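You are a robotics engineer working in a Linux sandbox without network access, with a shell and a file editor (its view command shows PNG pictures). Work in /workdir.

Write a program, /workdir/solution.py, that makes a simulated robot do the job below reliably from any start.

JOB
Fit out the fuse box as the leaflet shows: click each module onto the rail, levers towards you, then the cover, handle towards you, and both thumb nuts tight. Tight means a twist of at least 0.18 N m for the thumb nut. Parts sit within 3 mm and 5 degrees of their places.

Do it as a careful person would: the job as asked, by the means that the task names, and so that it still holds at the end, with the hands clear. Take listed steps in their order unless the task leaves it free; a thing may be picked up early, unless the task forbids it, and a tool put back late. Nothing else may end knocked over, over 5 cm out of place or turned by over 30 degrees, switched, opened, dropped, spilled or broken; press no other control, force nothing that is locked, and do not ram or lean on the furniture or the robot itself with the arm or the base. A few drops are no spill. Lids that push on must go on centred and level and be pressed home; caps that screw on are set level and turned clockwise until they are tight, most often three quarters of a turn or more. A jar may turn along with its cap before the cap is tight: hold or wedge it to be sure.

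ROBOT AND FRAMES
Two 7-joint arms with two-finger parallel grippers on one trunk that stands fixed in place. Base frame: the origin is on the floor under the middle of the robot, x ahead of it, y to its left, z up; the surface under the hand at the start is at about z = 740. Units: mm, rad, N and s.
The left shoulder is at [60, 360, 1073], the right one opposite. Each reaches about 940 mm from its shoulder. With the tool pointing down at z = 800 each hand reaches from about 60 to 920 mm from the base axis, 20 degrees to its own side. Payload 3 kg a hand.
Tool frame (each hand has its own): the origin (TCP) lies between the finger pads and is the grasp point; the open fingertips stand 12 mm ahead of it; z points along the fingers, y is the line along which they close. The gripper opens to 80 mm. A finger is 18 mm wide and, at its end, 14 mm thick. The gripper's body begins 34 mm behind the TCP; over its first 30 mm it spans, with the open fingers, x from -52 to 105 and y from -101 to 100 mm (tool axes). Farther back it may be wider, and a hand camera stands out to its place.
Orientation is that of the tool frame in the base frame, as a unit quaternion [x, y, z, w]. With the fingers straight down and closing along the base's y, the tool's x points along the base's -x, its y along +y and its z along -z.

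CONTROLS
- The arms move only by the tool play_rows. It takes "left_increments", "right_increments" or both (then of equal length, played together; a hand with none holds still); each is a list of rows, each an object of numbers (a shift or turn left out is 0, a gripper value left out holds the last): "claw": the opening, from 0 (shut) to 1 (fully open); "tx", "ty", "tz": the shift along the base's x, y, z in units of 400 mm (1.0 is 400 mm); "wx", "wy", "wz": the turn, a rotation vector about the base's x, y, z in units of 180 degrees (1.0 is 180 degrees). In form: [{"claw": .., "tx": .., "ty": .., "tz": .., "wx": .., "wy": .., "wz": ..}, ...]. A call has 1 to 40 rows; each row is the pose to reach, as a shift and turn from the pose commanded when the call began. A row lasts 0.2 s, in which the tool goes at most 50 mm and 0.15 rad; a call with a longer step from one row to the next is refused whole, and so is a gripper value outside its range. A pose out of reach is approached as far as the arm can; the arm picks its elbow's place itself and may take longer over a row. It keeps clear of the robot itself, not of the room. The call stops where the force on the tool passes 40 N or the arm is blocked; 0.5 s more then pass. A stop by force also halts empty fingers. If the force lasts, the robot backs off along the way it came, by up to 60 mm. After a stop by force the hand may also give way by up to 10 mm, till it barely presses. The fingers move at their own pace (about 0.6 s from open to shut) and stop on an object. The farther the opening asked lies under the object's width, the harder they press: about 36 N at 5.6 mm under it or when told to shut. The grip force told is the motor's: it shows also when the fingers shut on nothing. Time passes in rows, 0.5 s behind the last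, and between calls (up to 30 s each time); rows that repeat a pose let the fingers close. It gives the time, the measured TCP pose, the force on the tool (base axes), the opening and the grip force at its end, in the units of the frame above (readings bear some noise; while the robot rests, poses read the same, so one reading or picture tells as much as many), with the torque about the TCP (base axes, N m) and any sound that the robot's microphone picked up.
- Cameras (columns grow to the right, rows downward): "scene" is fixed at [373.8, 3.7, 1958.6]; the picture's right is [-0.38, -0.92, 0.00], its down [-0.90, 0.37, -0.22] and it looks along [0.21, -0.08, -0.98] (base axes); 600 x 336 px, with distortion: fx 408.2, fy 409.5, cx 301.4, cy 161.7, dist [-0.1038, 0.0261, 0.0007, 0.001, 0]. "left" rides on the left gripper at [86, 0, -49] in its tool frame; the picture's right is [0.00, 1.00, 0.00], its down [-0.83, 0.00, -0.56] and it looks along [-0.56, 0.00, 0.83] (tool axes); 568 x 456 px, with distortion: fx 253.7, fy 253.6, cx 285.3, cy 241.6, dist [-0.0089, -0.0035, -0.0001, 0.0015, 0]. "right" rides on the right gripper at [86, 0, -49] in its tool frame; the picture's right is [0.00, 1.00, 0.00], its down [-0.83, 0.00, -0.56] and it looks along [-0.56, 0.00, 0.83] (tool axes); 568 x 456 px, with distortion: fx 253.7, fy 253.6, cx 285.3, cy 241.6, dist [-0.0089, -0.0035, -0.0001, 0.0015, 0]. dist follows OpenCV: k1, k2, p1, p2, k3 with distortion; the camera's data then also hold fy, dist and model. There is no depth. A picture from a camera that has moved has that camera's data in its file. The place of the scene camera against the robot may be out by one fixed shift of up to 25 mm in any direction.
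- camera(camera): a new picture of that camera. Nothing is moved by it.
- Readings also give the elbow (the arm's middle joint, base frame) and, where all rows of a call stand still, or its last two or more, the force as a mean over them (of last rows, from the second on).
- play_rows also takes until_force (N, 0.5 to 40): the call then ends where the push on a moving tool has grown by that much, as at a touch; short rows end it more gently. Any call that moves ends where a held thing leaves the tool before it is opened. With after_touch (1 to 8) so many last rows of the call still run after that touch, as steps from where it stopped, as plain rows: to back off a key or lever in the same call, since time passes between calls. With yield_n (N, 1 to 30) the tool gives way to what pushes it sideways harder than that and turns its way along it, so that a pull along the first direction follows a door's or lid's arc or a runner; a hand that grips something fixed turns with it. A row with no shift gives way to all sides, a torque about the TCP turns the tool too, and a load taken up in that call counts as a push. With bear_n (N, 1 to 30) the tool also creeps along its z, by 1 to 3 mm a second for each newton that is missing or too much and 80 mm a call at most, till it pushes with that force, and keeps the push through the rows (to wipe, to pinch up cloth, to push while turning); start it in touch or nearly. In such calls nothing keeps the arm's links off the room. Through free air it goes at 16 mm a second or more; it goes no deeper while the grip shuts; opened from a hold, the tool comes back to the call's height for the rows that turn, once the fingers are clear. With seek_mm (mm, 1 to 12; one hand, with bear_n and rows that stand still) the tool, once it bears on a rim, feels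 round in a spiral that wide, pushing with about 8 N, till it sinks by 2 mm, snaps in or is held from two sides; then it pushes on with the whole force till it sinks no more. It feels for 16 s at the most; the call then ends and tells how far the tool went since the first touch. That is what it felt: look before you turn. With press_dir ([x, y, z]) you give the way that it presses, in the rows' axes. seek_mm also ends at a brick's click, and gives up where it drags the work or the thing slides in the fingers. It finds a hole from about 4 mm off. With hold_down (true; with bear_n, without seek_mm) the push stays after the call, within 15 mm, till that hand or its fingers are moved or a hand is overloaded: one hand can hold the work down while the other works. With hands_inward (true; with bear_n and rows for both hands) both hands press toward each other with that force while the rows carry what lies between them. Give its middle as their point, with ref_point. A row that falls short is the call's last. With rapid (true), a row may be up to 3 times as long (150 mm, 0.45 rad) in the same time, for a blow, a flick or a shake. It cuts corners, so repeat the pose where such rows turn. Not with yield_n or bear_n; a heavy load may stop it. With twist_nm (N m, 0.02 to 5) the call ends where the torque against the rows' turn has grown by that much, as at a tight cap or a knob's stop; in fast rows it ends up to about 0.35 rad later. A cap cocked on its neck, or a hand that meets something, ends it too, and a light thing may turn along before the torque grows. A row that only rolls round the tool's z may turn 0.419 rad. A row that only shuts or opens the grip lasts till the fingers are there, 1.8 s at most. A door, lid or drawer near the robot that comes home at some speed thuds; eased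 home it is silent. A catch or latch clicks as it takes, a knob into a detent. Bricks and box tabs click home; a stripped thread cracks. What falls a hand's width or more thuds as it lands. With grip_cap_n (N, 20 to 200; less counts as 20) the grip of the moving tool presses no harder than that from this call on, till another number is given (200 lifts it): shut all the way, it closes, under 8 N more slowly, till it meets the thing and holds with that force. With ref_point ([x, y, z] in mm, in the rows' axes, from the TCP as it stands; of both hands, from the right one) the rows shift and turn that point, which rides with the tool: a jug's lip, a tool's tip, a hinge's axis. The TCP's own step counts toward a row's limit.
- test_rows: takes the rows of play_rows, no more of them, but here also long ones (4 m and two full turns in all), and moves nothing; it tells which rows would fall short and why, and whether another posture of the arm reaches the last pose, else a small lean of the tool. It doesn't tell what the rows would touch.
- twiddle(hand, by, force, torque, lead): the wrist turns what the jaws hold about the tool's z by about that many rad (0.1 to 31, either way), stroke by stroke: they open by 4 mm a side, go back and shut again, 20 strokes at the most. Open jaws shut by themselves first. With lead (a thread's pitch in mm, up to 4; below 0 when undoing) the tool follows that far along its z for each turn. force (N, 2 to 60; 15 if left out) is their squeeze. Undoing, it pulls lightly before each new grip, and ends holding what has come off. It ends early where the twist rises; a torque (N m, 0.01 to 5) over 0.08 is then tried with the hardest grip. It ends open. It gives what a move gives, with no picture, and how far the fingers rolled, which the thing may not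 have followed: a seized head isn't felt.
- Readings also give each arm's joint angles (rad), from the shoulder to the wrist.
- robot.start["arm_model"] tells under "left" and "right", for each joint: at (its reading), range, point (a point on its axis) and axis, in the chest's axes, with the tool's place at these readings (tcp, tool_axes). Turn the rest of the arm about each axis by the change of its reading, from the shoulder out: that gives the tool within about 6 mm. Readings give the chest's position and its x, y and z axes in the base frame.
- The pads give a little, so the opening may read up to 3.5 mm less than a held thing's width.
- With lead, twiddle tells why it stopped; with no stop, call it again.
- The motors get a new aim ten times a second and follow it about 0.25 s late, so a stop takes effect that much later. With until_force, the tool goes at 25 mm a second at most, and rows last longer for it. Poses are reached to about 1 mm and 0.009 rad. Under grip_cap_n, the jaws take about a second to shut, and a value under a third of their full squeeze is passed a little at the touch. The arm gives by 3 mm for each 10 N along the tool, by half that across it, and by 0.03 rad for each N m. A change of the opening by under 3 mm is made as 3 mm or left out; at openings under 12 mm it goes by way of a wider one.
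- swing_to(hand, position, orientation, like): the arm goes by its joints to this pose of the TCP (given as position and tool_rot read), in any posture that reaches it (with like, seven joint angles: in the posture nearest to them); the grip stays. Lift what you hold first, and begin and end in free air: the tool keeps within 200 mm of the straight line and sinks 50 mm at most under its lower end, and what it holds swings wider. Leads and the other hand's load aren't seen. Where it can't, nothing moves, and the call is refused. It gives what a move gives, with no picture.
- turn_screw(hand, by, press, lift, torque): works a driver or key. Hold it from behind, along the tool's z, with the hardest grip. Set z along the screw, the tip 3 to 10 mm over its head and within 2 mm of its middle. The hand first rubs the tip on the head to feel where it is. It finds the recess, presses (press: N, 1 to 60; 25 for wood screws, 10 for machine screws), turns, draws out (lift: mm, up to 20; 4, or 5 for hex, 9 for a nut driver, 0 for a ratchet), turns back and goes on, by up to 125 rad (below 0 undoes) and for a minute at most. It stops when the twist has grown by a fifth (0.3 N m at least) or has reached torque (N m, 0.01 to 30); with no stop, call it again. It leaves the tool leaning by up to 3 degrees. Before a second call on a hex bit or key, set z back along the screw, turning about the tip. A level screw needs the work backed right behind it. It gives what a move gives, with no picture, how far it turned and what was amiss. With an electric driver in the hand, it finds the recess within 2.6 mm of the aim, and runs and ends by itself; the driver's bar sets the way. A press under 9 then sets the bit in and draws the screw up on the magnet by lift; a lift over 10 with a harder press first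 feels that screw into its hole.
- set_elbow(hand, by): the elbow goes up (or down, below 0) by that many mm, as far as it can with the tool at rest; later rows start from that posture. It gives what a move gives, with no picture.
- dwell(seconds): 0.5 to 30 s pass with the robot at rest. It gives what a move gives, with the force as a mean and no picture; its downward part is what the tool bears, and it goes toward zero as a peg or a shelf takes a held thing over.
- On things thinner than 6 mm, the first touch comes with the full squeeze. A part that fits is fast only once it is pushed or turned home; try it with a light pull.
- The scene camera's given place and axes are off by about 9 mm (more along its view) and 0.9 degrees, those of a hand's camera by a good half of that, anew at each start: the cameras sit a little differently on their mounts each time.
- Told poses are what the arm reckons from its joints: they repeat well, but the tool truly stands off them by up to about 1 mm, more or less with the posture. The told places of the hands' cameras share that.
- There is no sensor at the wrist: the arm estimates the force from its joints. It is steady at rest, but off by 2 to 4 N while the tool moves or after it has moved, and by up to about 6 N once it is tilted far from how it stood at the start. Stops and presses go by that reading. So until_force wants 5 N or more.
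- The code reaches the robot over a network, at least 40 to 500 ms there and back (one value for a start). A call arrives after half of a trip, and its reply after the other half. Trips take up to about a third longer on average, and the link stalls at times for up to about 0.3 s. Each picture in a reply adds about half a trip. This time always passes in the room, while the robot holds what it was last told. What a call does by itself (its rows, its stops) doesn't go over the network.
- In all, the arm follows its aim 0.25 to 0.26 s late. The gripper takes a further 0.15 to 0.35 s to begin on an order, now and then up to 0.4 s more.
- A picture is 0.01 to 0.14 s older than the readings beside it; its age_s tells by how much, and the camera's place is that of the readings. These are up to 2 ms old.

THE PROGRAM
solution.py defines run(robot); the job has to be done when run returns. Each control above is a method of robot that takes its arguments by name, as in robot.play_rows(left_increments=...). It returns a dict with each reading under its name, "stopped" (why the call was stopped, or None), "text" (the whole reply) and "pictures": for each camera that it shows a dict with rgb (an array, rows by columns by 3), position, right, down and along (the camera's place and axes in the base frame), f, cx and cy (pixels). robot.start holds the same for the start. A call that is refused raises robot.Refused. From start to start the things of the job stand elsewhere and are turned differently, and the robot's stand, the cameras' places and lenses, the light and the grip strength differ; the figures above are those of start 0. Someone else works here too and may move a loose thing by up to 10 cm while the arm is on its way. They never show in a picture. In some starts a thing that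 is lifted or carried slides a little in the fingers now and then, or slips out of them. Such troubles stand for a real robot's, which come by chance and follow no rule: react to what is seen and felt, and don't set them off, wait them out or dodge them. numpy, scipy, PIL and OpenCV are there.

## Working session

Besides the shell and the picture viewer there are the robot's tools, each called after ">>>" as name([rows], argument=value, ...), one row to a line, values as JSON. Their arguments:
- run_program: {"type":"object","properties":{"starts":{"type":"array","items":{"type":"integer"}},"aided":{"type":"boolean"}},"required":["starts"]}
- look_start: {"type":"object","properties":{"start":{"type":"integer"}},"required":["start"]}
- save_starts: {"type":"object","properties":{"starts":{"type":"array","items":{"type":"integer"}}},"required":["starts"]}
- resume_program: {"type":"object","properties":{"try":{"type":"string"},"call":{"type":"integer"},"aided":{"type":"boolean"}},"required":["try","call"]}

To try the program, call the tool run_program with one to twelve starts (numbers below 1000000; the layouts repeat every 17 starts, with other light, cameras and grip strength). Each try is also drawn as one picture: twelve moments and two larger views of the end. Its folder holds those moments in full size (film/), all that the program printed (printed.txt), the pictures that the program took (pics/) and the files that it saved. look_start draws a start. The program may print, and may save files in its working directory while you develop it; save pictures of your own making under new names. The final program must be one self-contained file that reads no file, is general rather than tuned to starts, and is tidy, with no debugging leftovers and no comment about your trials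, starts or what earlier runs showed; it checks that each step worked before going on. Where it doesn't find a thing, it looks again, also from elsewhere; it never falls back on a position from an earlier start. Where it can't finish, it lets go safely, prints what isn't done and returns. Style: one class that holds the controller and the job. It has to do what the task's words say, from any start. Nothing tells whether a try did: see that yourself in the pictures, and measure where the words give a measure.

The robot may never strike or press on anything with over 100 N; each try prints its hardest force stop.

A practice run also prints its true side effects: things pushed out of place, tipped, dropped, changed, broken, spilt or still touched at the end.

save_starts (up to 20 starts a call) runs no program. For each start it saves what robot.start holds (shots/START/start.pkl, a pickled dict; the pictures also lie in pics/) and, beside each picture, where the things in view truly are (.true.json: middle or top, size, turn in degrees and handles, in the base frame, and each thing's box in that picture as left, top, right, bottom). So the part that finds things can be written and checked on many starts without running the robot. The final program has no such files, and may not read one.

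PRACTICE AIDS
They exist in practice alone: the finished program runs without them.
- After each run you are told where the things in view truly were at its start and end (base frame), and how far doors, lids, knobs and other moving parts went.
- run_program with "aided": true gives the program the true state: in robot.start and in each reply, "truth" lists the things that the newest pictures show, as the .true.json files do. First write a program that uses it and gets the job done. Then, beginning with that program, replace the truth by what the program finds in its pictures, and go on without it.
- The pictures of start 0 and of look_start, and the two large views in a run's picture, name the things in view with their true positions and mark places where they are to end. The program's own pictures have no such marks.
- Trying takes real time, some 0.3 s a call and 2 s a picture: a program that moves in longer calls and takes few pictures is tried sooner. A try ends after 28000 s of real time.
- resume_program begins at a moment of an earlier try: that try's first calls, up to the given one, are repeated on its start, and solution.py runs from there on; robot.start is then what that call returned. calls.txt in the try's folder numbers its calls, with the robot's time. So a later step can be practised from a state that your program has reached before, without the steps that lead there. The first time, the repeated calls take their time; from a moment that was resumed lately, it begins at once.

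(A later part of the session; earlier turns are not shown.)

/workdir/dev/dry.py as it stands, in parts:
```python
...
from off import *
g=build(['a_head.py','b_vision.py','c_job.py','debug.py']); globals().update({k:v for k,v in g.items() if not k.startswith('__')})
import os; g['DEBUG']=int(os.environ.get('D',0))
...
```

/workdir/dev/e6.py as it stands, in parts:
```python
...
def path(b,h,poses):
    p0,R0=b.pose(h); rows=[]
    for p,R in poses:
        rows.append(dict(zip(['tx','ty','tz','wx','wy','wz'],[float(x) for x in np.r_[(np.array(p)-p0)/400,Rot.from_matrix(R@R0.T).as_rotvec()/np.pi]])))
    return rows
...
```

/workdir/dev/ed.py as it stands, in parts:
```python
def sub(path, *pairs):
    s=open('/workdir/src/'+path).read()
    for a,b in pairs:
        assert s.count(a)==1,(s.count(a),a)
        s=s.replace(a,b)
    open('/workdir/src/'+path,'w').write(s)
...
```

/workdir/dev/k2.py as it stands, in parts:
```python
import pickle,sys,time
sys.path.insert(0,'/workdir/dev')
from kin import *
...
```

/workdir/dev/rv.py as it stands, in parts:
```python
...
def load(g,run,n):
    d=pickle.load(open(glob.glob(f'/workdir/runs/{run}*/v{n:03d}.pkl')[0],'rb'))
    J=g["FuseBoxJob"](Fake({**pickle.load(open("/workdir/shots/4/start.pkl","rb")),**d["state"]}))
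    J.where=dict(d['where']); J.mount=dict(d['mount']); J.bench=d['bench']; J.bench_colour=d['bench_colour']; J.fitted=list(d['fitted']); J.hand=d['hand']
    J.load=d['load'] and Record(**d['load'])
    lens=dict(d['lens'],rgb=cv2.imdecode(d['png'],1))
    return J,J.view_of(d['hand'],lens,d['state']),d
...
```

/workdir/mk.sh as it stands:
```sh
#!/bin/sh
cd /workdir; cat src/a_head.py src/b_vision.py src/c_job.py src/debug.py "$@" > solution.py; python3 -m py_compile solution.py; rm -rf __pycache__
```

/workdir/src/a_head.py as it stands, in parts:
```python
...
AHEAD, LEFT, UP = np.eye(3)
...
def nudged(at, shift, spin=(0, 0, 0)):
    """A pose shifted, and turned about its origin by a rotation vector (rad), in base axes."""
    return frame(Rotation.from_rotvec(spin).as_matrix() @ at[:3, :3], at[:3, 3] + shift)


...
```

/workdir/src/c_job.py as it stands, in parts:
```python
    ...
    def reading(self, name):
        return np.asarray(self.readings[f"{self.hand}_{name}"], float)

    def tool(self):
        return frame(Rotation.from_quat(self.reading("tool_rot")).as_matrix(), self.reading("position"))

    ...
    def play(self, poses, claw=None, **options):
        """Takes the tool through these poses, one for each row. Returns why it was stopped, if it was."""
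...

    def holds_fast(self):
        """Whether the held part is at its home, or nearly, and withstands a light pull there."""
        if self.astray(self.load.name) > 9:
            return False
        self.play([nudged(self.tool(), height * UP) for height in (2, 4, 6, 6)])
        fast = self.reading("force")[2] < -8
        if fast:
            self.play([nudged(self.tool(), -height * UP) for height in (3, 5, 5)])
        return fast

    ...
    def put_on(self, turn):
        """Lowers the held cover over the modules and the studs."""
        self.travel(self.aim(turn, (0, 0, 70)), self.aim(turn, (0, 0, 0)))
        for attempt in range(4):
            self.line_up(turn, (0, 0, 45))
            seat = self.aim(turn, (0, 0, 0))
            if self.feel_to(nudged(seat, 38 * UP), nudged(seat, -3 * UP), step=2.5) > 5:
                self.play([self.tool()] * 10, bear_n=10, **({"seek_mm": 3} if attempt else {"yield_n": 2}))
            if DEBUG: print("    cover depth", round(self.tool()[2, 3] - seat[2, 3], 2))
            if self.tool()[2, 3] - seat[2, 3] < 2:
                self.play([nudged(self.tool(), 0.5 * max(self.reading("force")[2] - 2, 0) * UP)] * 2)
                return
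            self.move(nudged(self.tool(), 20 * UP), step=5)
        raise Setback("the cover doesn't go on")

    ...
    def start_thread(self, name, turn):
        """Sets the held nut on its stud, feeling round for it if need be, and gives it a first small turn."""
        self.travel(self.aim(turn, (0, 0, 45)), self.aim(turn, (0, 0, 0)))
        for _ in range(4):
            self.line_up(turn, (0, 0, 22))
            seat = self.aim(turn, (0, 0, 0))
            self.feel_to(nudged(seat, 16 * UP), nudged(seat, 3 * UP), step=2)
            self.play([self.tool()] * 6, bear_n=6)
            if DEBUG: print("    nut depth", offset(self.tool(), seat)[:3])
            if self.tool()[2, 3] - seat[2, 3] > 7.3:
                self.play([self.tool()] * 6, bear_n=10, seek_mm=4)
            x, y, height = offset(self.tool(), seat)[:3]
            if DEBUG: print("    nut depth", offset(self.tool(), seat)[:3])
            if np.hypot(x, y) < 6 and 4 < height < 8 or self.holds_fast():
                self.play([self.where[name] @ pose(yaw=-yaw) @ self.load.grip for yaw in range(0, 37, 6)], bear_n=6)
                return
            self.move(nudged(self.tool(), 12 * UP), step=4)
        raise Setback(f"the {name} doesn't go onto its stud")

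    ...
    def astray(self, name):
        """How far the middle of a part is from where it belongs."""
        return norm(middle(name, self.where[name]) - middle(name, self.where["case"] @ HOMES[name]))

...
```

```bash
cd /workdir; grep -n -A28 "nut depth" runs/022_start7/printed.txt | cut -c1-260 | head -120
```

```text
119:    nut depth [ 0.11 -0.52  6.53]
120:    nut depth [ 0.11 -0.52  6.53]
121-      > r [639.3  77.1 829.6] miss [0.1 0.1 0.  0.1 0.1 0. ] F [-2.9 -2.2  5.8] w 25.0 {'bear_n': 6}
122-  TRUTH started [('case', [639.0, -64.0, 779.0], -90.0, 0), (' nut', [639.0, 76.0, 823.0], -129.0, 0), (' nut', [468.0, -385.0, 748.0], 169.0, 0)] tool [639.4  77.2 829.6] j7 -0.326
123-      > r [639.4  77.2 835.6] miss [ 0.  0. -6.  0.  0.  0.] F [ 0.5 -0.3 -7.4] w 25.0 
124-    FAST False
125-  TRUTH pulled [('case', [639.0, -64.0, 779.0], -90.0, 0), (' nut', [639.0, 76.0, 823.0], -129.0, 0), (' nut', [468.0, -385.0, 748.0], 169.0, 0)] tool [639.4  77.2 829.6] j7 -0.326
126-      > r [639.4  77.3 830.7] miss [0. 0. 0. 0. 0. 0.] F [ 0.3 -0.1  0.3] w 39.4 twiddle fingers rolled: 6.999 strokes: 4
127-  TRUTH twiddle [('case', [639.0, -64.0, 779.0], -90.0, 0), (' nut', [639.0, 76.0, 822.0], -171.0, 0), (' nut', [468.0, -385.0, 748.0], 169.0, 0)] tool [639.4  77.3 830.7] j7 0.407
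128-      > r [639.6  76.9 825.9] miss [0. 0. 0. 0. 0. 0.] F [ 0.4  1.4 -0.3] w 39.4 twiddle fingers rolled: 6.999 strokes: 4
129-  TRUTH twiddle [('case', [639.0, -64.0, 779.0], -90.0, 0), (' nut', [639.0, 76.0, 821.0], 147.0, 0), (' nut', [468.0, -385.0, 748.0], 169.0, 0)] tool [639.6  76.9 825.9] j7 1.082
130-Setback: TEST abort.
131-      > r [639.2  76.6 920. ] miss [ 0.1 -0.2  0.2  0.   0.   0. ] F [ 0.1  0.9 -0.5] w 39.4 
132-      > r [639.3  76.4 920.2] miss [0.  0.  0.1 0.  0.  0. ] F [ 0.2  1.  -0.6] w 79.6 
133-      > r [ 480. -520. 1000.] miss [-0.1 -0.4  0.3  0.1 -0.2 -0. ] F [ 0.7  0.9 -0.4] w 79.6 swing [-0.34 -0.11 -0.    2.37 -0.07  1.05 -0.31] got [-0.33 -0.12 -0.01  2.37 -0.07  1.05 -0.31] 
134-  [v022] right [ 479.9 -520.4 1000.3] t 197.9 cpu 38
135-      > r [ 730. -500. 1000.] miss [ 0.4  0.7 -0.5 -0.4  0.2 -0.2] F [-0.6  0.5 -1.3] w 79.6 swing [-0.2   0.53  0.    1.48 -0.02  1.22 -0.19] got [-0.2   0.54  0.    1.48 -0.02  1.22 -0.19] 
136-  [v023] right [ 730.4 -499.3  999.5] t 200.4 cpu 38
137-      > r [ 720. -200. 1000.] miss [-0.1  0.9  0.6 -0.2  0.   0.1] F [ 0.6 -0.3  1.1] w 79.6 swing [ 0.23  0.52 -0.    1.51  0.02  1.2   0.22] got [0.23 0.52 0.01 1.51 0.01 1.21 0.23] 
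138-  [v024] right [ 719.9 -199.1 1000.6] t 202.0 cpu 38
139-      > r [ 620. -140.  980.] miss [-0.1  0.3 -0.4  0.   0.   0.1] F [1.  0.4 0. ] w 79.6 swing [ 0.48  0.25 -0.15  2.    0.27  0.89  1.56] got [ 0.42  0.25 -0.09  2.    0.25  0.88  1.57] 
140-  [v025] right [ 619.9 -139.7  979.6] t 204.7 cpu 38
141-      > r [ 480. -160. 1000.] miss [-0.3  0.7 -0.2  0.1 -0.2 -0.1] F [-0.3  0.5  0.3] w 79.6 swing [ 0.41 -0.03 -0.    2.25  0.11  1.16  0.35] got [ 0.39 -0.03  0.02  2.26  0.11  1.15  0.35] 
142-  [v026] right [ 479.7 -159.3  999.8] t 207.2 cpu 38
143-      > r [ 620. -170.  980.] miss [ 0.   0.1  0.1  0.  -0.1  0. ] F [-0.8  1.6 -0.1] w 79.6 swing [ 0.37  0.26 -0.    1.96 -0.19  0.99 -1.09] got [ 0.32  0.26  0.05  1.96 -0.21  0.99 -1.08] 
144-  [v027] right [ 620.  -169.9  980.1] t 210.1 cpu 38
145-      > r [ 620. -480.  980.] miss [ 0.2  1.  -0.1 -0.1  0.1  0.2] F [0.3 1.  0. ] w 79.6 swing [-0.21  0.18  0.    2.09  0.    0.88 -1.78] got [-0.18  0.18 -0.02  2.09  0.    0.88 -1.78] 
146-  [v028] right [ 620.2 -479.   979.9] t 212.7 cpu 38
147-      > r [ 400. -560. 1050.] miss [ 0.6  1.4 -0.6 -0.2 -0.1  0.1] F [1.4 1.2 1.5] w 79.6 swing [-0.53 -0.45 -0.    2.58  0.    1.   -0.53] got [-0.52 -0.45 -0.01  2.59 -0.01  1.   -0.52] 
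148-      > l [ 480.  400. 1000.] miss [ 0.3 -0.9  0.2  0.  -0.1  0.2] F [-1.   1.2  0.4] w 79.9 swing [-0.09 -0.19  0.    2.45 -0.02  1.06 -0.08] got [-0.1  -0.19  0.01  2.45 -0.02  1.06 -0.08] 
--
232:    nut depth [ 1.65 -1.57  6.74]
233:    nut depth [ 1.65 -1.57  6.74]
234-      > r [ 640.8 -203.3  830.2] miss [-0.6 -0.2 -0.1  0.1  0.1 -0.2] F [-3.7  0.3  5.1] w 23.6 {'bear_n': 6}
235-  TRUTH started [('case', [639.0, -64.0, 779.0], -90.0, 0), (' nut', [639.0, 76.0, 817.0], -136.0, 0), (' nut', [639.0, -204.0, 823.0], -90.0, 0)] tool [ 640.2 -203.5  830.1] j7 -1.784
236-      > r [ 639.9 -202.9  824.1] miss [0. 0. 0. 0. 0. 0.] F [-0.6  1.2  0.9] w 38.0 twiddle fingers rolled: 6.999 strokes: 3
237-  TRUTH twiddle [('case', [639.0, -64.0, 779.0], -90.0, 0), (' nut', [639.0, 76.0, 817.0], -136.0, 0), (' nut', [639.0, -204.0, 822.0], -130.0, 0)] tool [ 639.9 -202.9  824.1] j7 1.796
238-      > r [ 640.3 -203.1  825.8] miss [0. 0. 0. 0. 0. 0.] F [ 0.2  1.1 -0.5] w 37.8 twiddle fingers rolled: 6.999 strokes: 4
239-  TRUTH twiddle [('case', [639.0, -64.0, 779.0], -90.0, 0), (' nut', [639.0, 76.0, 817.0], -136.0, 0), (' nut', [639.0, -204.0, 821.0], -171.0, 0)] tool [ 640.3 -203.1  825.8] j7 -0.281
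240-      > r [ 640.  -203.1  826.6] miss [0. 0. 0. 0. 0. 0.] F [-0.4 -0.3  1.5] w 37.8 twiddle fingers rolled: -6.999 strokes: 4
241-  TRUTH twiddle [('case', [639.0, -64.0, 779.0], -90.0, 0), (' nut', [639.0, 76.0, 817.0], -136.0, 0), (' nut', [639.0, -204.0, 822.0], -131.0, 0)] tool [ 640.  -203.1  826.6] j7 -0.881
242-      > r [ 640.1 -203.7  827. ] miss [0. 0. 0. 0. 0. 0.] F [-0.8  1.3  0.5] w 37.8 twiddle fingers rolled: -6.999 strokes: 4
243-  TRUTH twiddle [('case', [639.0, -64.0, 779.0], -90.0, 0), (' nut', [639.0, 76.0, 817.0], -136.0, 0), (' nut', [639.0, -204.0, 823.0], -90.0, 0)] tool [ 640.1 -203.7  827. ] j7 -1.496
244-      > r [ 640.1 -203.4  832.4] miss [0. 0. 0. 0. 0. 0.] F [-0.6  0.3  0.4] w 23.8 twiddle fingers rolled: -2.094 strokes: 2 stopped: it has come off its thread and is still held
245-  TRUTH twiddle [('case', [639.0, -64.0, 779.0], -90.0, 0), (' nut', [639.0, 76.0, 817.0], -136.0, 0), (' nut', [639.0, -205.0, 829.0], 31.0, 1)] tool [ 640.1 -203.4  832.4] j7 -3.374
246-Setback: the second nut had jammed.
247-      > r [ 640.1 -203.4  920. ] miss [-0.4  0.3  0.1  0.   0.   0. ] F [-0.2  0.3 -0.8] w 23.8 
248-  plan second nut weighed (4, 4) cpu 61
249-      0 right part [ 640. -202.  905.] [-0.  0.  1.] grip [-0.7 -0.8 14.9] w 25 lean 1 yaw -127 posture [ 518.   46. -174.] cost 0.0
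250-      135 right part [ 600. -400.  740.] [0. 0. 1.] grip [-0.7 -0.8 14.9] w 25 lean 0 yaw -30 posture [468.  21.  71.] cost 0.1
251-      135 right part [ 600. -400.  740.] [0. 0. 1.] grip [ 0.   0.  14.7] w 25 lean 0 yaw -60 posture [467.  21. 101.] cost 0.1
252-      8 right part [ 640. -203.  809.] [-0. -0.  1.] grip [ 0.   0.  14.7] w 25 lean 0 yaw 60 posture [514.  34.  -0.] cost 0.0
253-      > r [ 600.8 -400.7  920. ] miss [-0.2 -0.4  0.   0.1  0.1  0.3] F [-0.1  0.8  1. ] w 23.8 swing [-0.07  0.2  -0.    2.24  0.    0.7   0.45] got [-0.14  0.2   0.06  2.24 -0.02  0.71  0.45] 
254-      > r [ 600.8 -400.7  794.9] miss [ 0.6  0.3 -0.2  0.  -0.2 -0.3] F [1.  1.7 0.9] w 23.8 
255-  [v042] right [ 601.4 -400.4  794.7] t 597.0 cpu 61
256-    grip second nut 0.89 [-4, -8, 20, 19, 16, -12, 1, -4, -9, 10, 1, -10] [-1.68  0.22 -2.59  0.09  0.43 -0.  ]
257-      > r [ 599.2 -400.   740.3] miss [-0.2  0.4 12.5 -0.1 -0.2 -0.3] F [ 0.2 -0.2  2. ] w 23.8 {'until_force': 8} stopped in row 20 (right hand): the force on the tool changed by as much as was asked; the commanded pose now lies on the row's line, as far 
258-      > r [ 599.2 -400.   740.3] miss [-0.3  0.4 12.5 -0.1 -0.2 -0.3] F [ 0.1 -0.6  1.3] w 23.8 {'until_force': 8} stopped in row 3 (right hand): the force on the tool changed by as much as was asked; the commanded pose now lies on the row's line, as far a
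259-      > r [ 598.9 -399.6  752.8] miss [0.1 0.  0.  0.  0.  0. ] F [ 0.3 -0.8  1.5] w 39.8 
260-      > r [ 598.6 -399.5  805.8] miss [-0.2 -0.   0.  -0.1  0.  -0. ] F [ 0.8  1.2 -0.4] w 39.8 
261-      > r [ 598.4 -399.5  920. ] miss [ 0.1 -0.6  0.   0.3  0.5  0. ] F [ 0.5 -0.3 -2.1] w 79.7 
--
392:    nut depth [0.39 0.23 6.22]
393:    nut depth [0.39 0.23 6.22]
394-      > r [ 640.8 -203.   830.4] miss [-0.3 -0.6 -0.3 -0.  -0.1 -0.1] F [-2.3 -0.3  6.2] w 23.6 {'bear_n': 6}
395-  TRUTH started [('case', [639.0, -64.0, 779.0], -90.0, 0), (' nut', [639.0, 76.0, 817.0], -136.0, 0), (' nut', [639.0, -204.0, 823.0], -13.0, 0)] tool [ 640.5 -203.6  830.1] j7 0.822
396-      > r [ 639.7 -203.7  824.2] miss [0. 0. 0. 0. 0. 0.] F [ 0.2  1.2 -0.8] w 38.0 twiddle fingers rolled: 6.999 strokes: 3
397-  TRUTH twiddle [('case', [639.0, -64.0, 779.0], -90.0, 0), (' nut', [639.0, 76.0, 817.0], -136.0, 0), (' nut', [639.0, -204.0, 822.0], -55.0, 0)] tool [ 639.7 -203.7  824.2] j7 1.452
398-      > r [ 639.8 -202.9  826.6] miss [0. 0. 0. 0. 0. 0.] F [0.  0.9 0.3] w 37.8 twiddle fingers rolled: 6.999 strokes: 4
399-  TRUTH twiddle [('case', [639.0, -64.0, 779.0], -90.0, 0), (' nut', [639.0, 76.0, 817.0], -136.0, 0), (' nut', [639.0, -204.0, 821.0], -96.0, 0)] tool [ 639.8 -202.9  826.6] j7 -0.667
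400-      > r [ 640.4 -203.   826.4] miss [0. 0. 0. 0. 0. 0.] F [ 0.5  1.4 -0.4] w 37.8 twiddle fingers rolled: 6.999 strokes: 4
401-      > r [ 639.8 -203.2  827.2] miss [0. 0. 0. 0. 0. 0.] F [-1.   1.   0.1] w 37.8 twiddle fingers rolled: 6.999 strokes: 4
402-      > r [ 639.5 -203.   826.2] miss [0. 0. 0. 0. 0. 0.] F [-0.4  1.5  1.3] w 37.8 twiddle fingers rolled: 6.999 strokes: 4
403-      > r [ 639.8 -203.1  827. ] miss [0. 0. 0. 0. 0. 0.] F [-1.7 -0.5 -0.8] w 37.1 twiddle fingers rolled: 2.793 strokes: 3 stopped: the twist at the wrist rose to the torque asked for
404-      > r [ 638.8 -202.3  828.2] miss [0. 0. 0. 0. 0. 0.] F [-1.3  1.5 -0.2] w 37.4 twiddle fingers rolled: 6.999 strokes: 6
405-      > r [ 639.2 -204.1  827.7] miss [0. 0. 0. 0. 0. 0.] F [-1.   0.5 -0.3] w 40.1 twiddle fingers rolled: 0.367 strokes: 2 stopped: the twist at the wrist rose to the torque asked for
406-      > r [ 638.2 -202.7  829.6] miss [0. 0. 0. 0. 0. 0.] F [-1.2  1.7 -0.9] w 38.2 twiddle fingers rolled: 3.508 strokes: 7 stopped: the twist at the wrist rose to the torque asked for
407-  TRUTH down [('case', [638.0, -64.0, 779.0], -90.0, 0), (' nut', [639.0, 76.0, 817.0], -136.0, 0), (' nut', [637.0, -204.0, 817.0], -30.0, 0)] tool [ 638.2 -202.7  829.6] j7 -0.836
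408-      > r [ 638.2 -202.7  829.6] miss [-0.1  0.  -0.1  0.   0.   0. ] F [-1.2  1.5 -0.9] w 41.2 
409-      > r [ 638.2 -202.6  882.5] miss [-0.1  0.2  0.3  0.   0.   0. ] F [-0.6  0.5 -0.8] w 41.2 
410-  [v077] right [ 638.1 -202.4  882.8] t 1077.5 cpu 104
411-    case 0.9 278 [638.7  -62.08 740.15] -0.11
412-    seated second nut 0.96 [-0.38 -0.22  0.31  0.11 -0.1  -0.  ]
413-True
414-      > r [ 638.1 -202.4  920. ] miss [ 0.2 -0.5 -0.3  0.  -0.1  0. ] F [-1.4  2.4 -1.8] w 79.9 
415-      > r [ 400. -560. 1050.] miss [-0.2  0.5  0.3  0.1 -0.1  0. ] F [ 0.4  1.9 -0.4] w 79.9 swing [-0.53 -0.45 -0.    2.58  0.    1.   -0.53] got [-0.52 -0.45 -0.02  2.58 -0.01  1.   -0.53] 
```

```bash
cd /workdir; grep -n -B3 -A10 "nut depth" runs/022_start28/printed.txt | cut -c1-260 | head -150
```

```text
148-      > l [746.5 110.7 827. ] miss [-0.3  0.3  3.3 -0.   0.3  0.2] F [-0.6 -0.1  1.5] w 24.3 {'until_force': 8} stopped in row 10 (left hand): the force on the tool changed by as much as was asked; the commanded pose now lies on the row's line, as far alon
149-      > l [746.5 110.7 827. ] miss [-0.3  0.3  3.3 -0.   0.3 -0.3] F [-0.1  0.   1.7] w 24.3 {'until_force': 8} stopped in row 2 (left hand): the force on the tool changed by as much as was asked; the commanded pose now lies on the row's line, as far along
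150-      > l [746.2 111.  830.3] miss [ 0.   0.   0.  -0.2 -0.   0. ] F [-1.7  0.5  5.5] w 24.3 {'bear_n': 6}
151:    nut depth [-0.28  0.26  6.31]
152:    nut depth [-0.28  0.26  6.31]
153-      > l [746.3 111.  830.3] miss [-0.5 -0.8 -0.1 -0.  -0.3  0.3] F [-4.8  2.4  4.6] w 23.4 {'bear_n': 6}
154-  TRUTH started [('case', [745.0, -28.0, 779.0], -90.0, 0), (' nut', [554.0, -236.0, 748.0], -105.0, 0), (' nut', [745.0, 112.0, 823.0], 106.0, 0)] tool [745.8 110.2 830.2] j7 -1.269
155-      > l [745.8 110.2 836.2] miss [ 0.   0.  -6.  -0.1  0.1 -0. ] F [ 0.1 -0.6 -6.1] w 23.4 
156-    FAST False
157-  TRUTH pulled [('case', [745.0, -28.0, 779.0], -90.0, 0), (' nut', [554.0, -236.0, 748.0], -105.0, 0), (' nut', [745.0, 112.0, 823.0], 106.0, 0)] tool [745.8 110.2 830.2] j7 -1.269
158-      > l [745.7 111.8 829.7] miss [0. 0. 0. 0. 0. 0.] F [0.5 3.3 1.6] w 37.8 twiddle fingers rolled: 6.999 strokes: 4
159-  TRUTH twiddle [('case', [745.0, -28.0, 779.0], -90.0, 0), (' nut', [554.0, -236.0, 748.0], -105.0, 0), (' nut', [745.0, 112.0, 822.0], 65.0, 0)] tool [745.7 111.8 829.7] j7 -1.878
160-      > l [745.6 111.8 826.4] miss [0. 0. 0. 0. 0. 0.] F [ 0.  -0.6 -0.8] w 37.8 twiddle fingers rolled: 6.999 strokes: 4
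161-  TRUTH twiddle [('case', [745.0, -28.0, 779.0], -90.0, 0), (' nut', [554.0, -236.0, 748.0], -105.0, 0), (' nut', [745.0, 112.0, 821.0], 24.0, 0)] tool [745.6 111.8 826.4] j7 -2.525
162-Setback: TEST abort.
--
261-      > r [ 748.  -170.3  826.6] miss [-0.5  0.7  6.6  0.2 -0.   0.1] F [-1.6 -0.7  1. ] w 24.6 {'until_force': 8} stopped in row 11 (right hand): the force on the tool changed by as much as was asked; the commanded pose now lies on the row's line, as far 
262-      > r [ 748.  -170.3  826.6] miss [ 0.2  0.5  6.5 -0.2  0.3 -0.4] F [-0.3 -0.1  1.1] w 24.6 {'until_force': 8} stopped in row 4 (right hand): the force on the tool changed by as much as was asked; the commanded pose now lies on the row's line, as far a
263-      > r [ 748.2 -169.8  833.1] miss [-0.4 -0.1 -0.2  0.1 -0.2  0. ] F [-0.7  0.5  6.2] w 24.6 {'bear_n': 6}
264:    nut depth [ 1.98 -0.56  9.28]
265-      > r [ 747.8 -169.9  832.9] miss [ 1.2  0.3 -0.6  0.   0.   0. ] F [ 0.5 -0.9  0.8] w 23.4 {'bear_n': 10, 'seek_mm': 4} the right tool went since the first touch: [1.1, 0.2, -0.5] stopped in row 6 (right hand): it sank and bears again, or is held from
266:    nut depth [ 3.18 -0.26  8.68]
267-      > r [ 749.  -169.6  844.3] miss [-0.8  0.8 -7.3 -0.5  0.1  0.1] F [ -1.8   2.2 -17.5] w 23.4 
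268-      > r [ 745.8 -169.3  845.6] miss [ 0.3  0.3  4.1  0.3 -0.2 -0.3] F [-0.9 -1.1  1. ] w 23.4 
269-  [v045] right [ 746.1 -169.   849.7] t 518.3 cpu 64
270-    grip second nut 0.9 [19, 22, 22, 18, 21, 6, 2, 1, 9, -14, -14, -13] [-4.1  -0.12  2.52 -0.14 -0.23 -0.  ]
271-    case 0.7 62 [744.54 -30.07 740.51] 0.01
272-      > r [ 748.1 -170.1  829.9] miss [-0.  -0.9  6.9  0.1 -0.   0.3] F [ 1.2 -1.7 -0.3] w 23.4 {'until_force': 8} stopped in row 11 (right hand): the force on the tool changed by as much as was asked; the commanded pose now lies on the row's line, as far 
273-      > r [ 748.1 -170.1  829.9] miss [ 0.1 -0.8  7.   0.1 -0.   0.3] F [ 0.9 -1.5 -0.5] w 23.4 {'until_force': 8} stopped in row 4 (right hand): the force on the tool changed by as much as was asked; the commanded pose now lies on the row's line, as far a
274-      > r [ 748.2 -170.9  836.9] miss [ 0.3  0.2 -0.1  0.2  0.   0. ] F [-1.9 -2.5  6.2] w 23.4 {'bear_n': 6}
275:    nut depth [ 0.37 -0.63  9.87]
276-      > r [ 748.5 -170.7  836.8] miss [-3.4 -0.6 -3.9 -0.2 -0.3 -0.7] F [ 2.1 -0.7  0.1] w 23.1 {'bear_n': 10, 'seek_mm': 4} the right tool went since the first touch: [-3.5, -0.7, -4.1] stopped in row 6 (right hand): it sank and bears again, or is held fr
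277:    nut depth [-3.03 -1.23  5.97]
278-      > r [ 744.4 -173.4  832.9] miss [ 0.1  0.2 -0.2 -0.1  0.1  0.1] F [-2.4 -1.9  5.7] w 23.1 {'bear_n': 6}
279-  TRUTH started [('case', [743.0, -30.0, 779.0], -91.0, 0), (' nut', [741.0, -170.0, 823.0], 32.0, 0), (' nut', [745.0, 110.0, 817.0], 77.0, 0)] tool [ 744.5 -173.2  832.7] j7 -2.272
280-      > r [ 741.5 -171.4  827.1] miss [0. 0. 0. 0. 0. 0.] F [-0.4  0.8 -1.5] w 37.8 twiddle fingers rolled: 6.999 strokes: 3
281-  TRUTH twiddle [('case', [743.0, -30.0, 779.0], -91.0, 0), (' nut', [741.0, -170.0, 822.0], -10.0, 0), (' nut', [745.0, 110.0, 817.0], 77.0, 0)] tool [ 741.5 -171.4  827.1] j7 1.372
282-      > r [ 740.7 -171.6  826.6] miss [0. 0. 0. 0. 0. 0.] F [ 0.   0.7 -0.3] w 37.8 twiddle fingers rolled: 6.999 strokes: 4
283-  TRUTH twiddle [('case', [742.0, -30.0, 779.0], -91.0, 0), (' nut', [740.0, -170.0, 821.0], -51.0, 0), (' nut', [745.0, 110.0, 817.0], 77.0, 0)] tool [ 740.7 -171.6  826.6] j7 -0.731
284-      > r [ 740.8 -171.5  827. ] miss [0. 0. 0. 0. 0. 0.] F [-0.2 -0.6 -0.6] w 37.8 twiddle fingers rolled: -6.999 strokes: 4
285-  TRUTH twiddle [('case', [742.0, -30.0, 779.0], -91.0, 0), (' nut', [740.0, -170.0, 822.0], -10.0, 0), (' nut', [745.0, 110.0, 817.0], 77.0, 0)] tool [ 740.8 -171.5  827. ] j7 -1.363
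286-      > r [ 740.7 -171.   827.8] miss [0. 0. 0. 0. 0. 0.] F [-0.6 -1.1 -1. ] w 37.8 twiddle fingers rolled: -6.999 strokes: 4
287-  TRUTH twiddle [('case', [742.0, -30.0, 779.0], -91.0, 0), (' nut', [740.0, -170.0, 823.0], 32.0, 0), (' nut', [745.0, 110.0, 817.0], 77.0, 0)] tool [ 740.7 -171.   827.8] j7 -2.009
--
372-      > r [ 739.7 -171.1  825.9] miss [ 0.2  0.   3.9 -0.   0.2  0.2] F [-0.3 -0.4  0.2] w 24.6 {'until_force': 8} stopped in row 10 (right hand): the force on the tool changed by as much as was asked; the commanded pose now lies on the row's line, as far 
373-      > r [ 739.7 -171.1  825.9] miss [ 0.2  0.   3.9  0.1  0.  -0.2] F [-0.3 -0.1  0.1] w 24.6 {'until_force': 8} stopped in row 2 (right hand): the force on the tool changed by as much as was asked; the commanded pose now lies on the row's line, as far a
374-      > r [ 739.9 -171.1  829.8] miss [0. 0. 0. 0. 0. 0.] F [-3.1 -0.9  5.6] w 24.6 {'bear_n': 6}
375:    nut depth [0.18 0.01 6.89]
376:    nut depth [0.18 0.01 6.89]
377-      > r [ 740.2 -170.4  829.8] miss [-0.1 -0.2 -0.1 -0.2  0.  -0.1] F [-4.7 -3.1  8.1] w 24.6 {'bear_n': 6}
378-  TRUTH started [('case', [742.0, -30.0, 779.0], -91.0, 0), (' nut', [740.0, -170.0, 823.0], -93.0, 0), (' nut', [745.0, 110.0, 817.0], 77.0, 0)] tool [ 740.1 -170.6  829.7] j7 -2.253
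379-      > r [ 740.7 -170.5  823.7] miss [0. 0. 0. 0. 0. 0.] F [-0.8  0.   0.4] w 40.2 twiddle fingers rolled: 6.999 strokes: 3
380-  TRUTH twiddle [('case', [742.0, -30.0, 779.0], -91.0, 0), (' nut', [740.0, -170.0, 822.0], -136.0, 0), (' nut', [745.0, 110.0, 817.0], 77.0, 0)] tool [ 740.7 -170.5  823.7] j7 1.381
381-      > r [ 740.5 -170.8  826.1] miss [0. 0. 0. 0. 0. 0.] F [-0.4 -0.7 -0.6] w 38.4 twiddle fingers rolled: 6.999 strokes: 4
382-  TRUTH twiddle [('case', [742.0, -30.0, 779.0], -91.0, 0), (' nut', [740.0, -170.0, 821.0], 179.0, 0), (' nut', [745.0, 110.0, 817.0], 77.0, 0)] tool [ 740.5 -170.8  826.1] j7 -0.726
383-      > r [ 740.  -171.1  824.8] miss [0. 0. 0. 0. 0. 0.] F [ 0.5 -0.2 -0.5] w 38.1 twiddle fingers rolled: 6.999 strokes: 4
384-      > r [ 740.6 -171.1  826.4] miss [0. 0. 0. 0. 0. 0.] F [-0.5 -0.2 -0.5] w 37.8 twiddle fingers rolled: 6.999 strokes: 4
385-      > r [ 740.3 -171.1  825.5] miss [0. 0. 0. 0. 0. 0.] F [ 0.8  0.3 -0.4] w 37.8 twiddle fingers rolled: 6.999 strokes: 3
386-      > r [ 740.4 -171.4  826.1] miss [0. 0. 0. 0. 0. 0.] F [-0.2  0.  -1. ] w 37.2 twiddle fingers rolled: 2.793 strokes: 3 stopped: the twist at the wrist rose to the torque asked for
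```

```bash
cd /workdir; cp -r src /tmp/src_023; cat > /tmp/e.py <<'EOF'
import sys; sys.path.insert(0,'/workdir/dev')
from ed import *
sub('c_job.py',
('''    def holds_fast(self):
''','''    def ease(self):
        """Takes back the downward push that the arm keeps up after it has borne on something."""
        self.play([nudged(self.tool(), 0.5 * max(self.reading("force")[2] - 1.5, 0) * UP)] * 2)

    def holds_fast(self):
'''),
('''        if self.astray(self.load.name) > 9:
            return False
''','''        if self.astray(self.load.name) > 9:
            return False
        self.ease()
'''),
('''                self.play([nudged(self.tool(), 0.5 * max(self.reading("force")[2] - 2, 0) * UP)] * 2)
                return
''','''                return self.ease()
'''),
('''for yaw in range(0, 37, 6)], bear_n=6)
                return
''','''for yaw in range(0, 37, 6)], bear_n=6)
                return self.ease()
'''))
EOF
python3 /tmp/e.py; grep -n "TIME_LIMIT" src/*; sed -n 1,140p src/a_head.py
```

```text
src/a_head.py:17:TIME_LIMIT = 3600  # s, after which no new step is begun
src/c_job.py:687:            if setbacks > 7 or self.readings["time_s"] > TIME_LIMIT:
src/debug.py:4:TIME_LIMIT = 2400
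"""Fits out the fuse box: nine modules onto the rail, then the cover, then two thumb nuts.

Units are mm, N and degrees unless a name says otherwise. A pose is a 4 x 4 matrix in the
base frame. Every part is a small model of boxes and cylinders, found and measured in the
hand cameras' pictures; the same models keep the hands clear of what stands about.
"""
import functools
import itertools
from types import SimpleNamespace as Record

import cv2
import numpy as np
from numpy.linalg import inv, norm
from scipy.sparse.csgraph import dijkstra
from scipy.spatial.transform import Rotation

TIME_LIMIT = 3600  # s, after which no new step is begun
TABLE = 740.0
CRUISE = TABLE + 180  # height of the TCP while a hand travels
AHEAD, LEFT, UP = np.eye(3)
SIDE = {"left": 1, "right": -1}

# Where the hands stand to look over the bench: x, y, z, turn and outward lean.
STATIONS = {
    "right": [(480, -520, 1000, 0, 10), (730, -500, 1000, 0, 5), (720, -200, 1000, 0, 5), (620, -140, 980, -80, 10),
              (480, -160, 1000, 0, 15), (620, -170, 980, 90, 10), (620, -480, 980, 90, 0)],
    "left": [(480, 400, 1000, 0, 10), (740, 380, 1000, 0, 5), (720, 120, 1000, 0, 5), (620, 60, 980, 80, 10),
             (480, 80, 1000, 0, 15), (620, 100, 980, -90, 10), (620, 400, 980, -90, 0)],
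}

# Module: (place along the rail, thickness, middle of its pocket in the holder).
MODULES = {
    "black": (18, 17, (-58, 0)), "purple": (0, 17, (58, -22)), "blue": (-18, 17, (-58, -84)),
    "orange": (-36, 17, (-58, 84)), "yellow": (-54, 17, (58, 22)), "green": (-72, 17, (-58, 42)),
    "blank": (-90, 17, (-58, -42)), "grey": (45, 35, (58, 75)), "red": (81, 35, (58, -75)),
}
# Nut: place of its stud along the case.
NUTS = {"first nut": 140, "second nut": -140}
NUT_TORQUE = 0.28  # N m, a safe margin over what counts as tight

# Colour: log(R/G) and log(B/G) with their tolerances, and the range of log brightness against the bench's.
PALETTE = {
    "table": (-0.18, 0.11, -0.13, 0.11, -1.1, 1.0), "white": (0.0, 0.11, 0.0, 0.11, -0.8, 2.0),
    "black": (-0.03, 0.11, 0.05, 0.12, -4.0, -0.3), "wood": (0.16, 0.12, -0.29, 0.17, -1.0, 1.0),
    "steel": (0.03, 0.11, -0.02, 0.11, -0.8, 0.2), "grey": (-0.03, 0.10, 0.055, 0.07, -1.0, 0.3),
    "red": (1.15, 0.60, -0.07, 0.30, -2.0, 2.0), "purple": (0.45, 0.30, 0.68, 0.40, -2.0, 2.0),
    "blue": (-0.50, 0.35, 0.58, 0.30, -2.0, 2.0), "orange": (0.57, 0.22, -0.92, 0.55, -2.0, 2.0),
    "yellow": (0.15, 0.20, -1.55, 0.85, -2.0, 2.0), "green": (-0.73, 0.35, -0.58, 0.30, -2.0, 2.0),
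    "hole": (0.0, 0.15, 0.0, 0.15, -4.0, -0.6), "sheen": (-0.03, 0.11, 0.05, 0.12, -4.0, 0.3),
}
COLOURS = list(PALETTE)


# ---------------------------------------------------------------------------- geometry

def pose(x=0.0, y=0.0, z=0.0, yaw=0.0, pitch=0.0, roll=0.0):
    """The pose at (x, y, z), turned about z, then about its own y, then about its own x."""
    return frame(Rotation.from_euler("ZYX", [yaw, pitch, roll], degrees=True).as_matrix(), [x, y, z])


def frame(axes, origin):
    out = np.eye(4)
    out[:3, :3], out[:3, 3] = axes, origin
    return out


def carry(at, points):
    """Points of a thing that stands at this pose, in the frame that the pose is given in."""
    return np.asarray(points, float) @ at[:3, :3].T + at[:3, 3]


def nudged(at, shift, spin=(0, 0, 0)):
    """A pose shifted, and turned about its origin by a rotation vector (rad), in base axes."""
    return frame(Rotation.from_rotvec(spin).as_matrix() @ at[:3, :3], at[:3, 3] + shift)


def shifted(at, shifts):
    """A pose with each of these shifts."""
    poses = np.repeat(at[None], len(shifts), 0)
    poses[:, :3, 3] += shifts
    return poses


def offset(at, start):
    """The shift and rotation vector (rad) that lead from one pose to another."""
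    spin = Rotation.from_matrix(at[:3, :3] @ start[:3, :3].T).as_rotvec()
    return np.r_[at[:3, 3] - start[:3, 3], spin]


def similar(poses, at):
    """Which of these poses are within 25 mm and about 12 degrees of that one."""
    near = norm(poses[..., :3, 3] - at[:3, 3], axis=-1) < 25
    return near & ((poses[..., :3, :3] * at[:3, :3]).sum((-1, -2)) > 2.96)


def heading(direction):
    return np.degrees(np.arctan2(direction[1], direction[0]))


def slant(direction):
    """Angle between a unit vector and straight up."""
    return np.degrees(np.arccos(np.clip(direction[2], -1, 1)))


def box(x, y, z, colour, form="box"):
    """A box between these bounds; a single number stands for plus and minus itself.
    It may instead be the cylinder inside them, or a bevel: a cap whose sides slope at 45 degrees."""
    spans = np.sort([s if np.ndim(s) else (-s, s) for s in (x, y, z)]).astype(float)
    return spans[:, 0], spans[:, 1], COLOURS.index(colour), form


def cylinder(x, y, radius, z, colour):
    return box((x - radius, x + radius), (y - radius, y + radius), z, colour, "cylinder")


def shape(parts):
    low, high, colour, form = (np.array(column) for column in zip(*parts))
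    bounds = np.array([low.min(0), high.max(0)])
    corners = np.array([c for a, b in zip(low, high) for c in itertools.product(*zip(a, b))])
    return Record(parts=parts, low=low, high=high, colour=colour, form=form, bounds=bounds, corners=corners,
                  middle=bounds.mean(0), radius=norm(bounds[1] - bounds[0]) / 2)


def spaced(length, step, margin):
    count = max(1, round((length - 2 * margin) / step))
    return (margin + (np.arange(count) + 0.5) * (length - 2 * margin) / count) / length


def edge_samples(model, step):
    """Points on a model's edges, and the edges' directions."""
    points, tangents = [], []
    for low, high, form in zip(model.low, model.high, model.form):
        if form == "bevel":
            low, high = low + (high - low)[2], high - (high - low)[2] * (AHEAD + LEFT)
        size = high - low
        ends = [(0, 1) if s > 0.3 else (1,) for s in size]
        if form == "cylinder":
            angles = spaced(np.pi * size[0], min(step, size[0] / 3), 0) * 2 * np.pi
            for angle, top in itertools.product(angles, ends[2]):
                points.append(low + size * [0.5 + np.cos(angle) / 2, 0.5 + np.sin(angle) / 2, top])
```

```bash
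cd /workdir; export OMP_NUM_THREADS=1 OPENBLAS_NUM_THREADS=1; ./mk.sh; grep -c "class Exp" solution.py; timeout 500 python3 dev/dry.py 24 2>&1 | tail -5
```

```text
0
The fuse box is fitted out.
7 cpu 40 sim 522 bla:l45/2 pur:l45/1 blu:l45/0 ora:l45/3 yel:l45/2 gre:l45/1 bla:l45/0 bla:l45/13 via via bla:r45/0 gre:l45/13 via via gre:l45/0 red:l46/13 red:l45/52 via via red:l45/0 cov:r14/0 fir:r25/0 sec:r25/0
```

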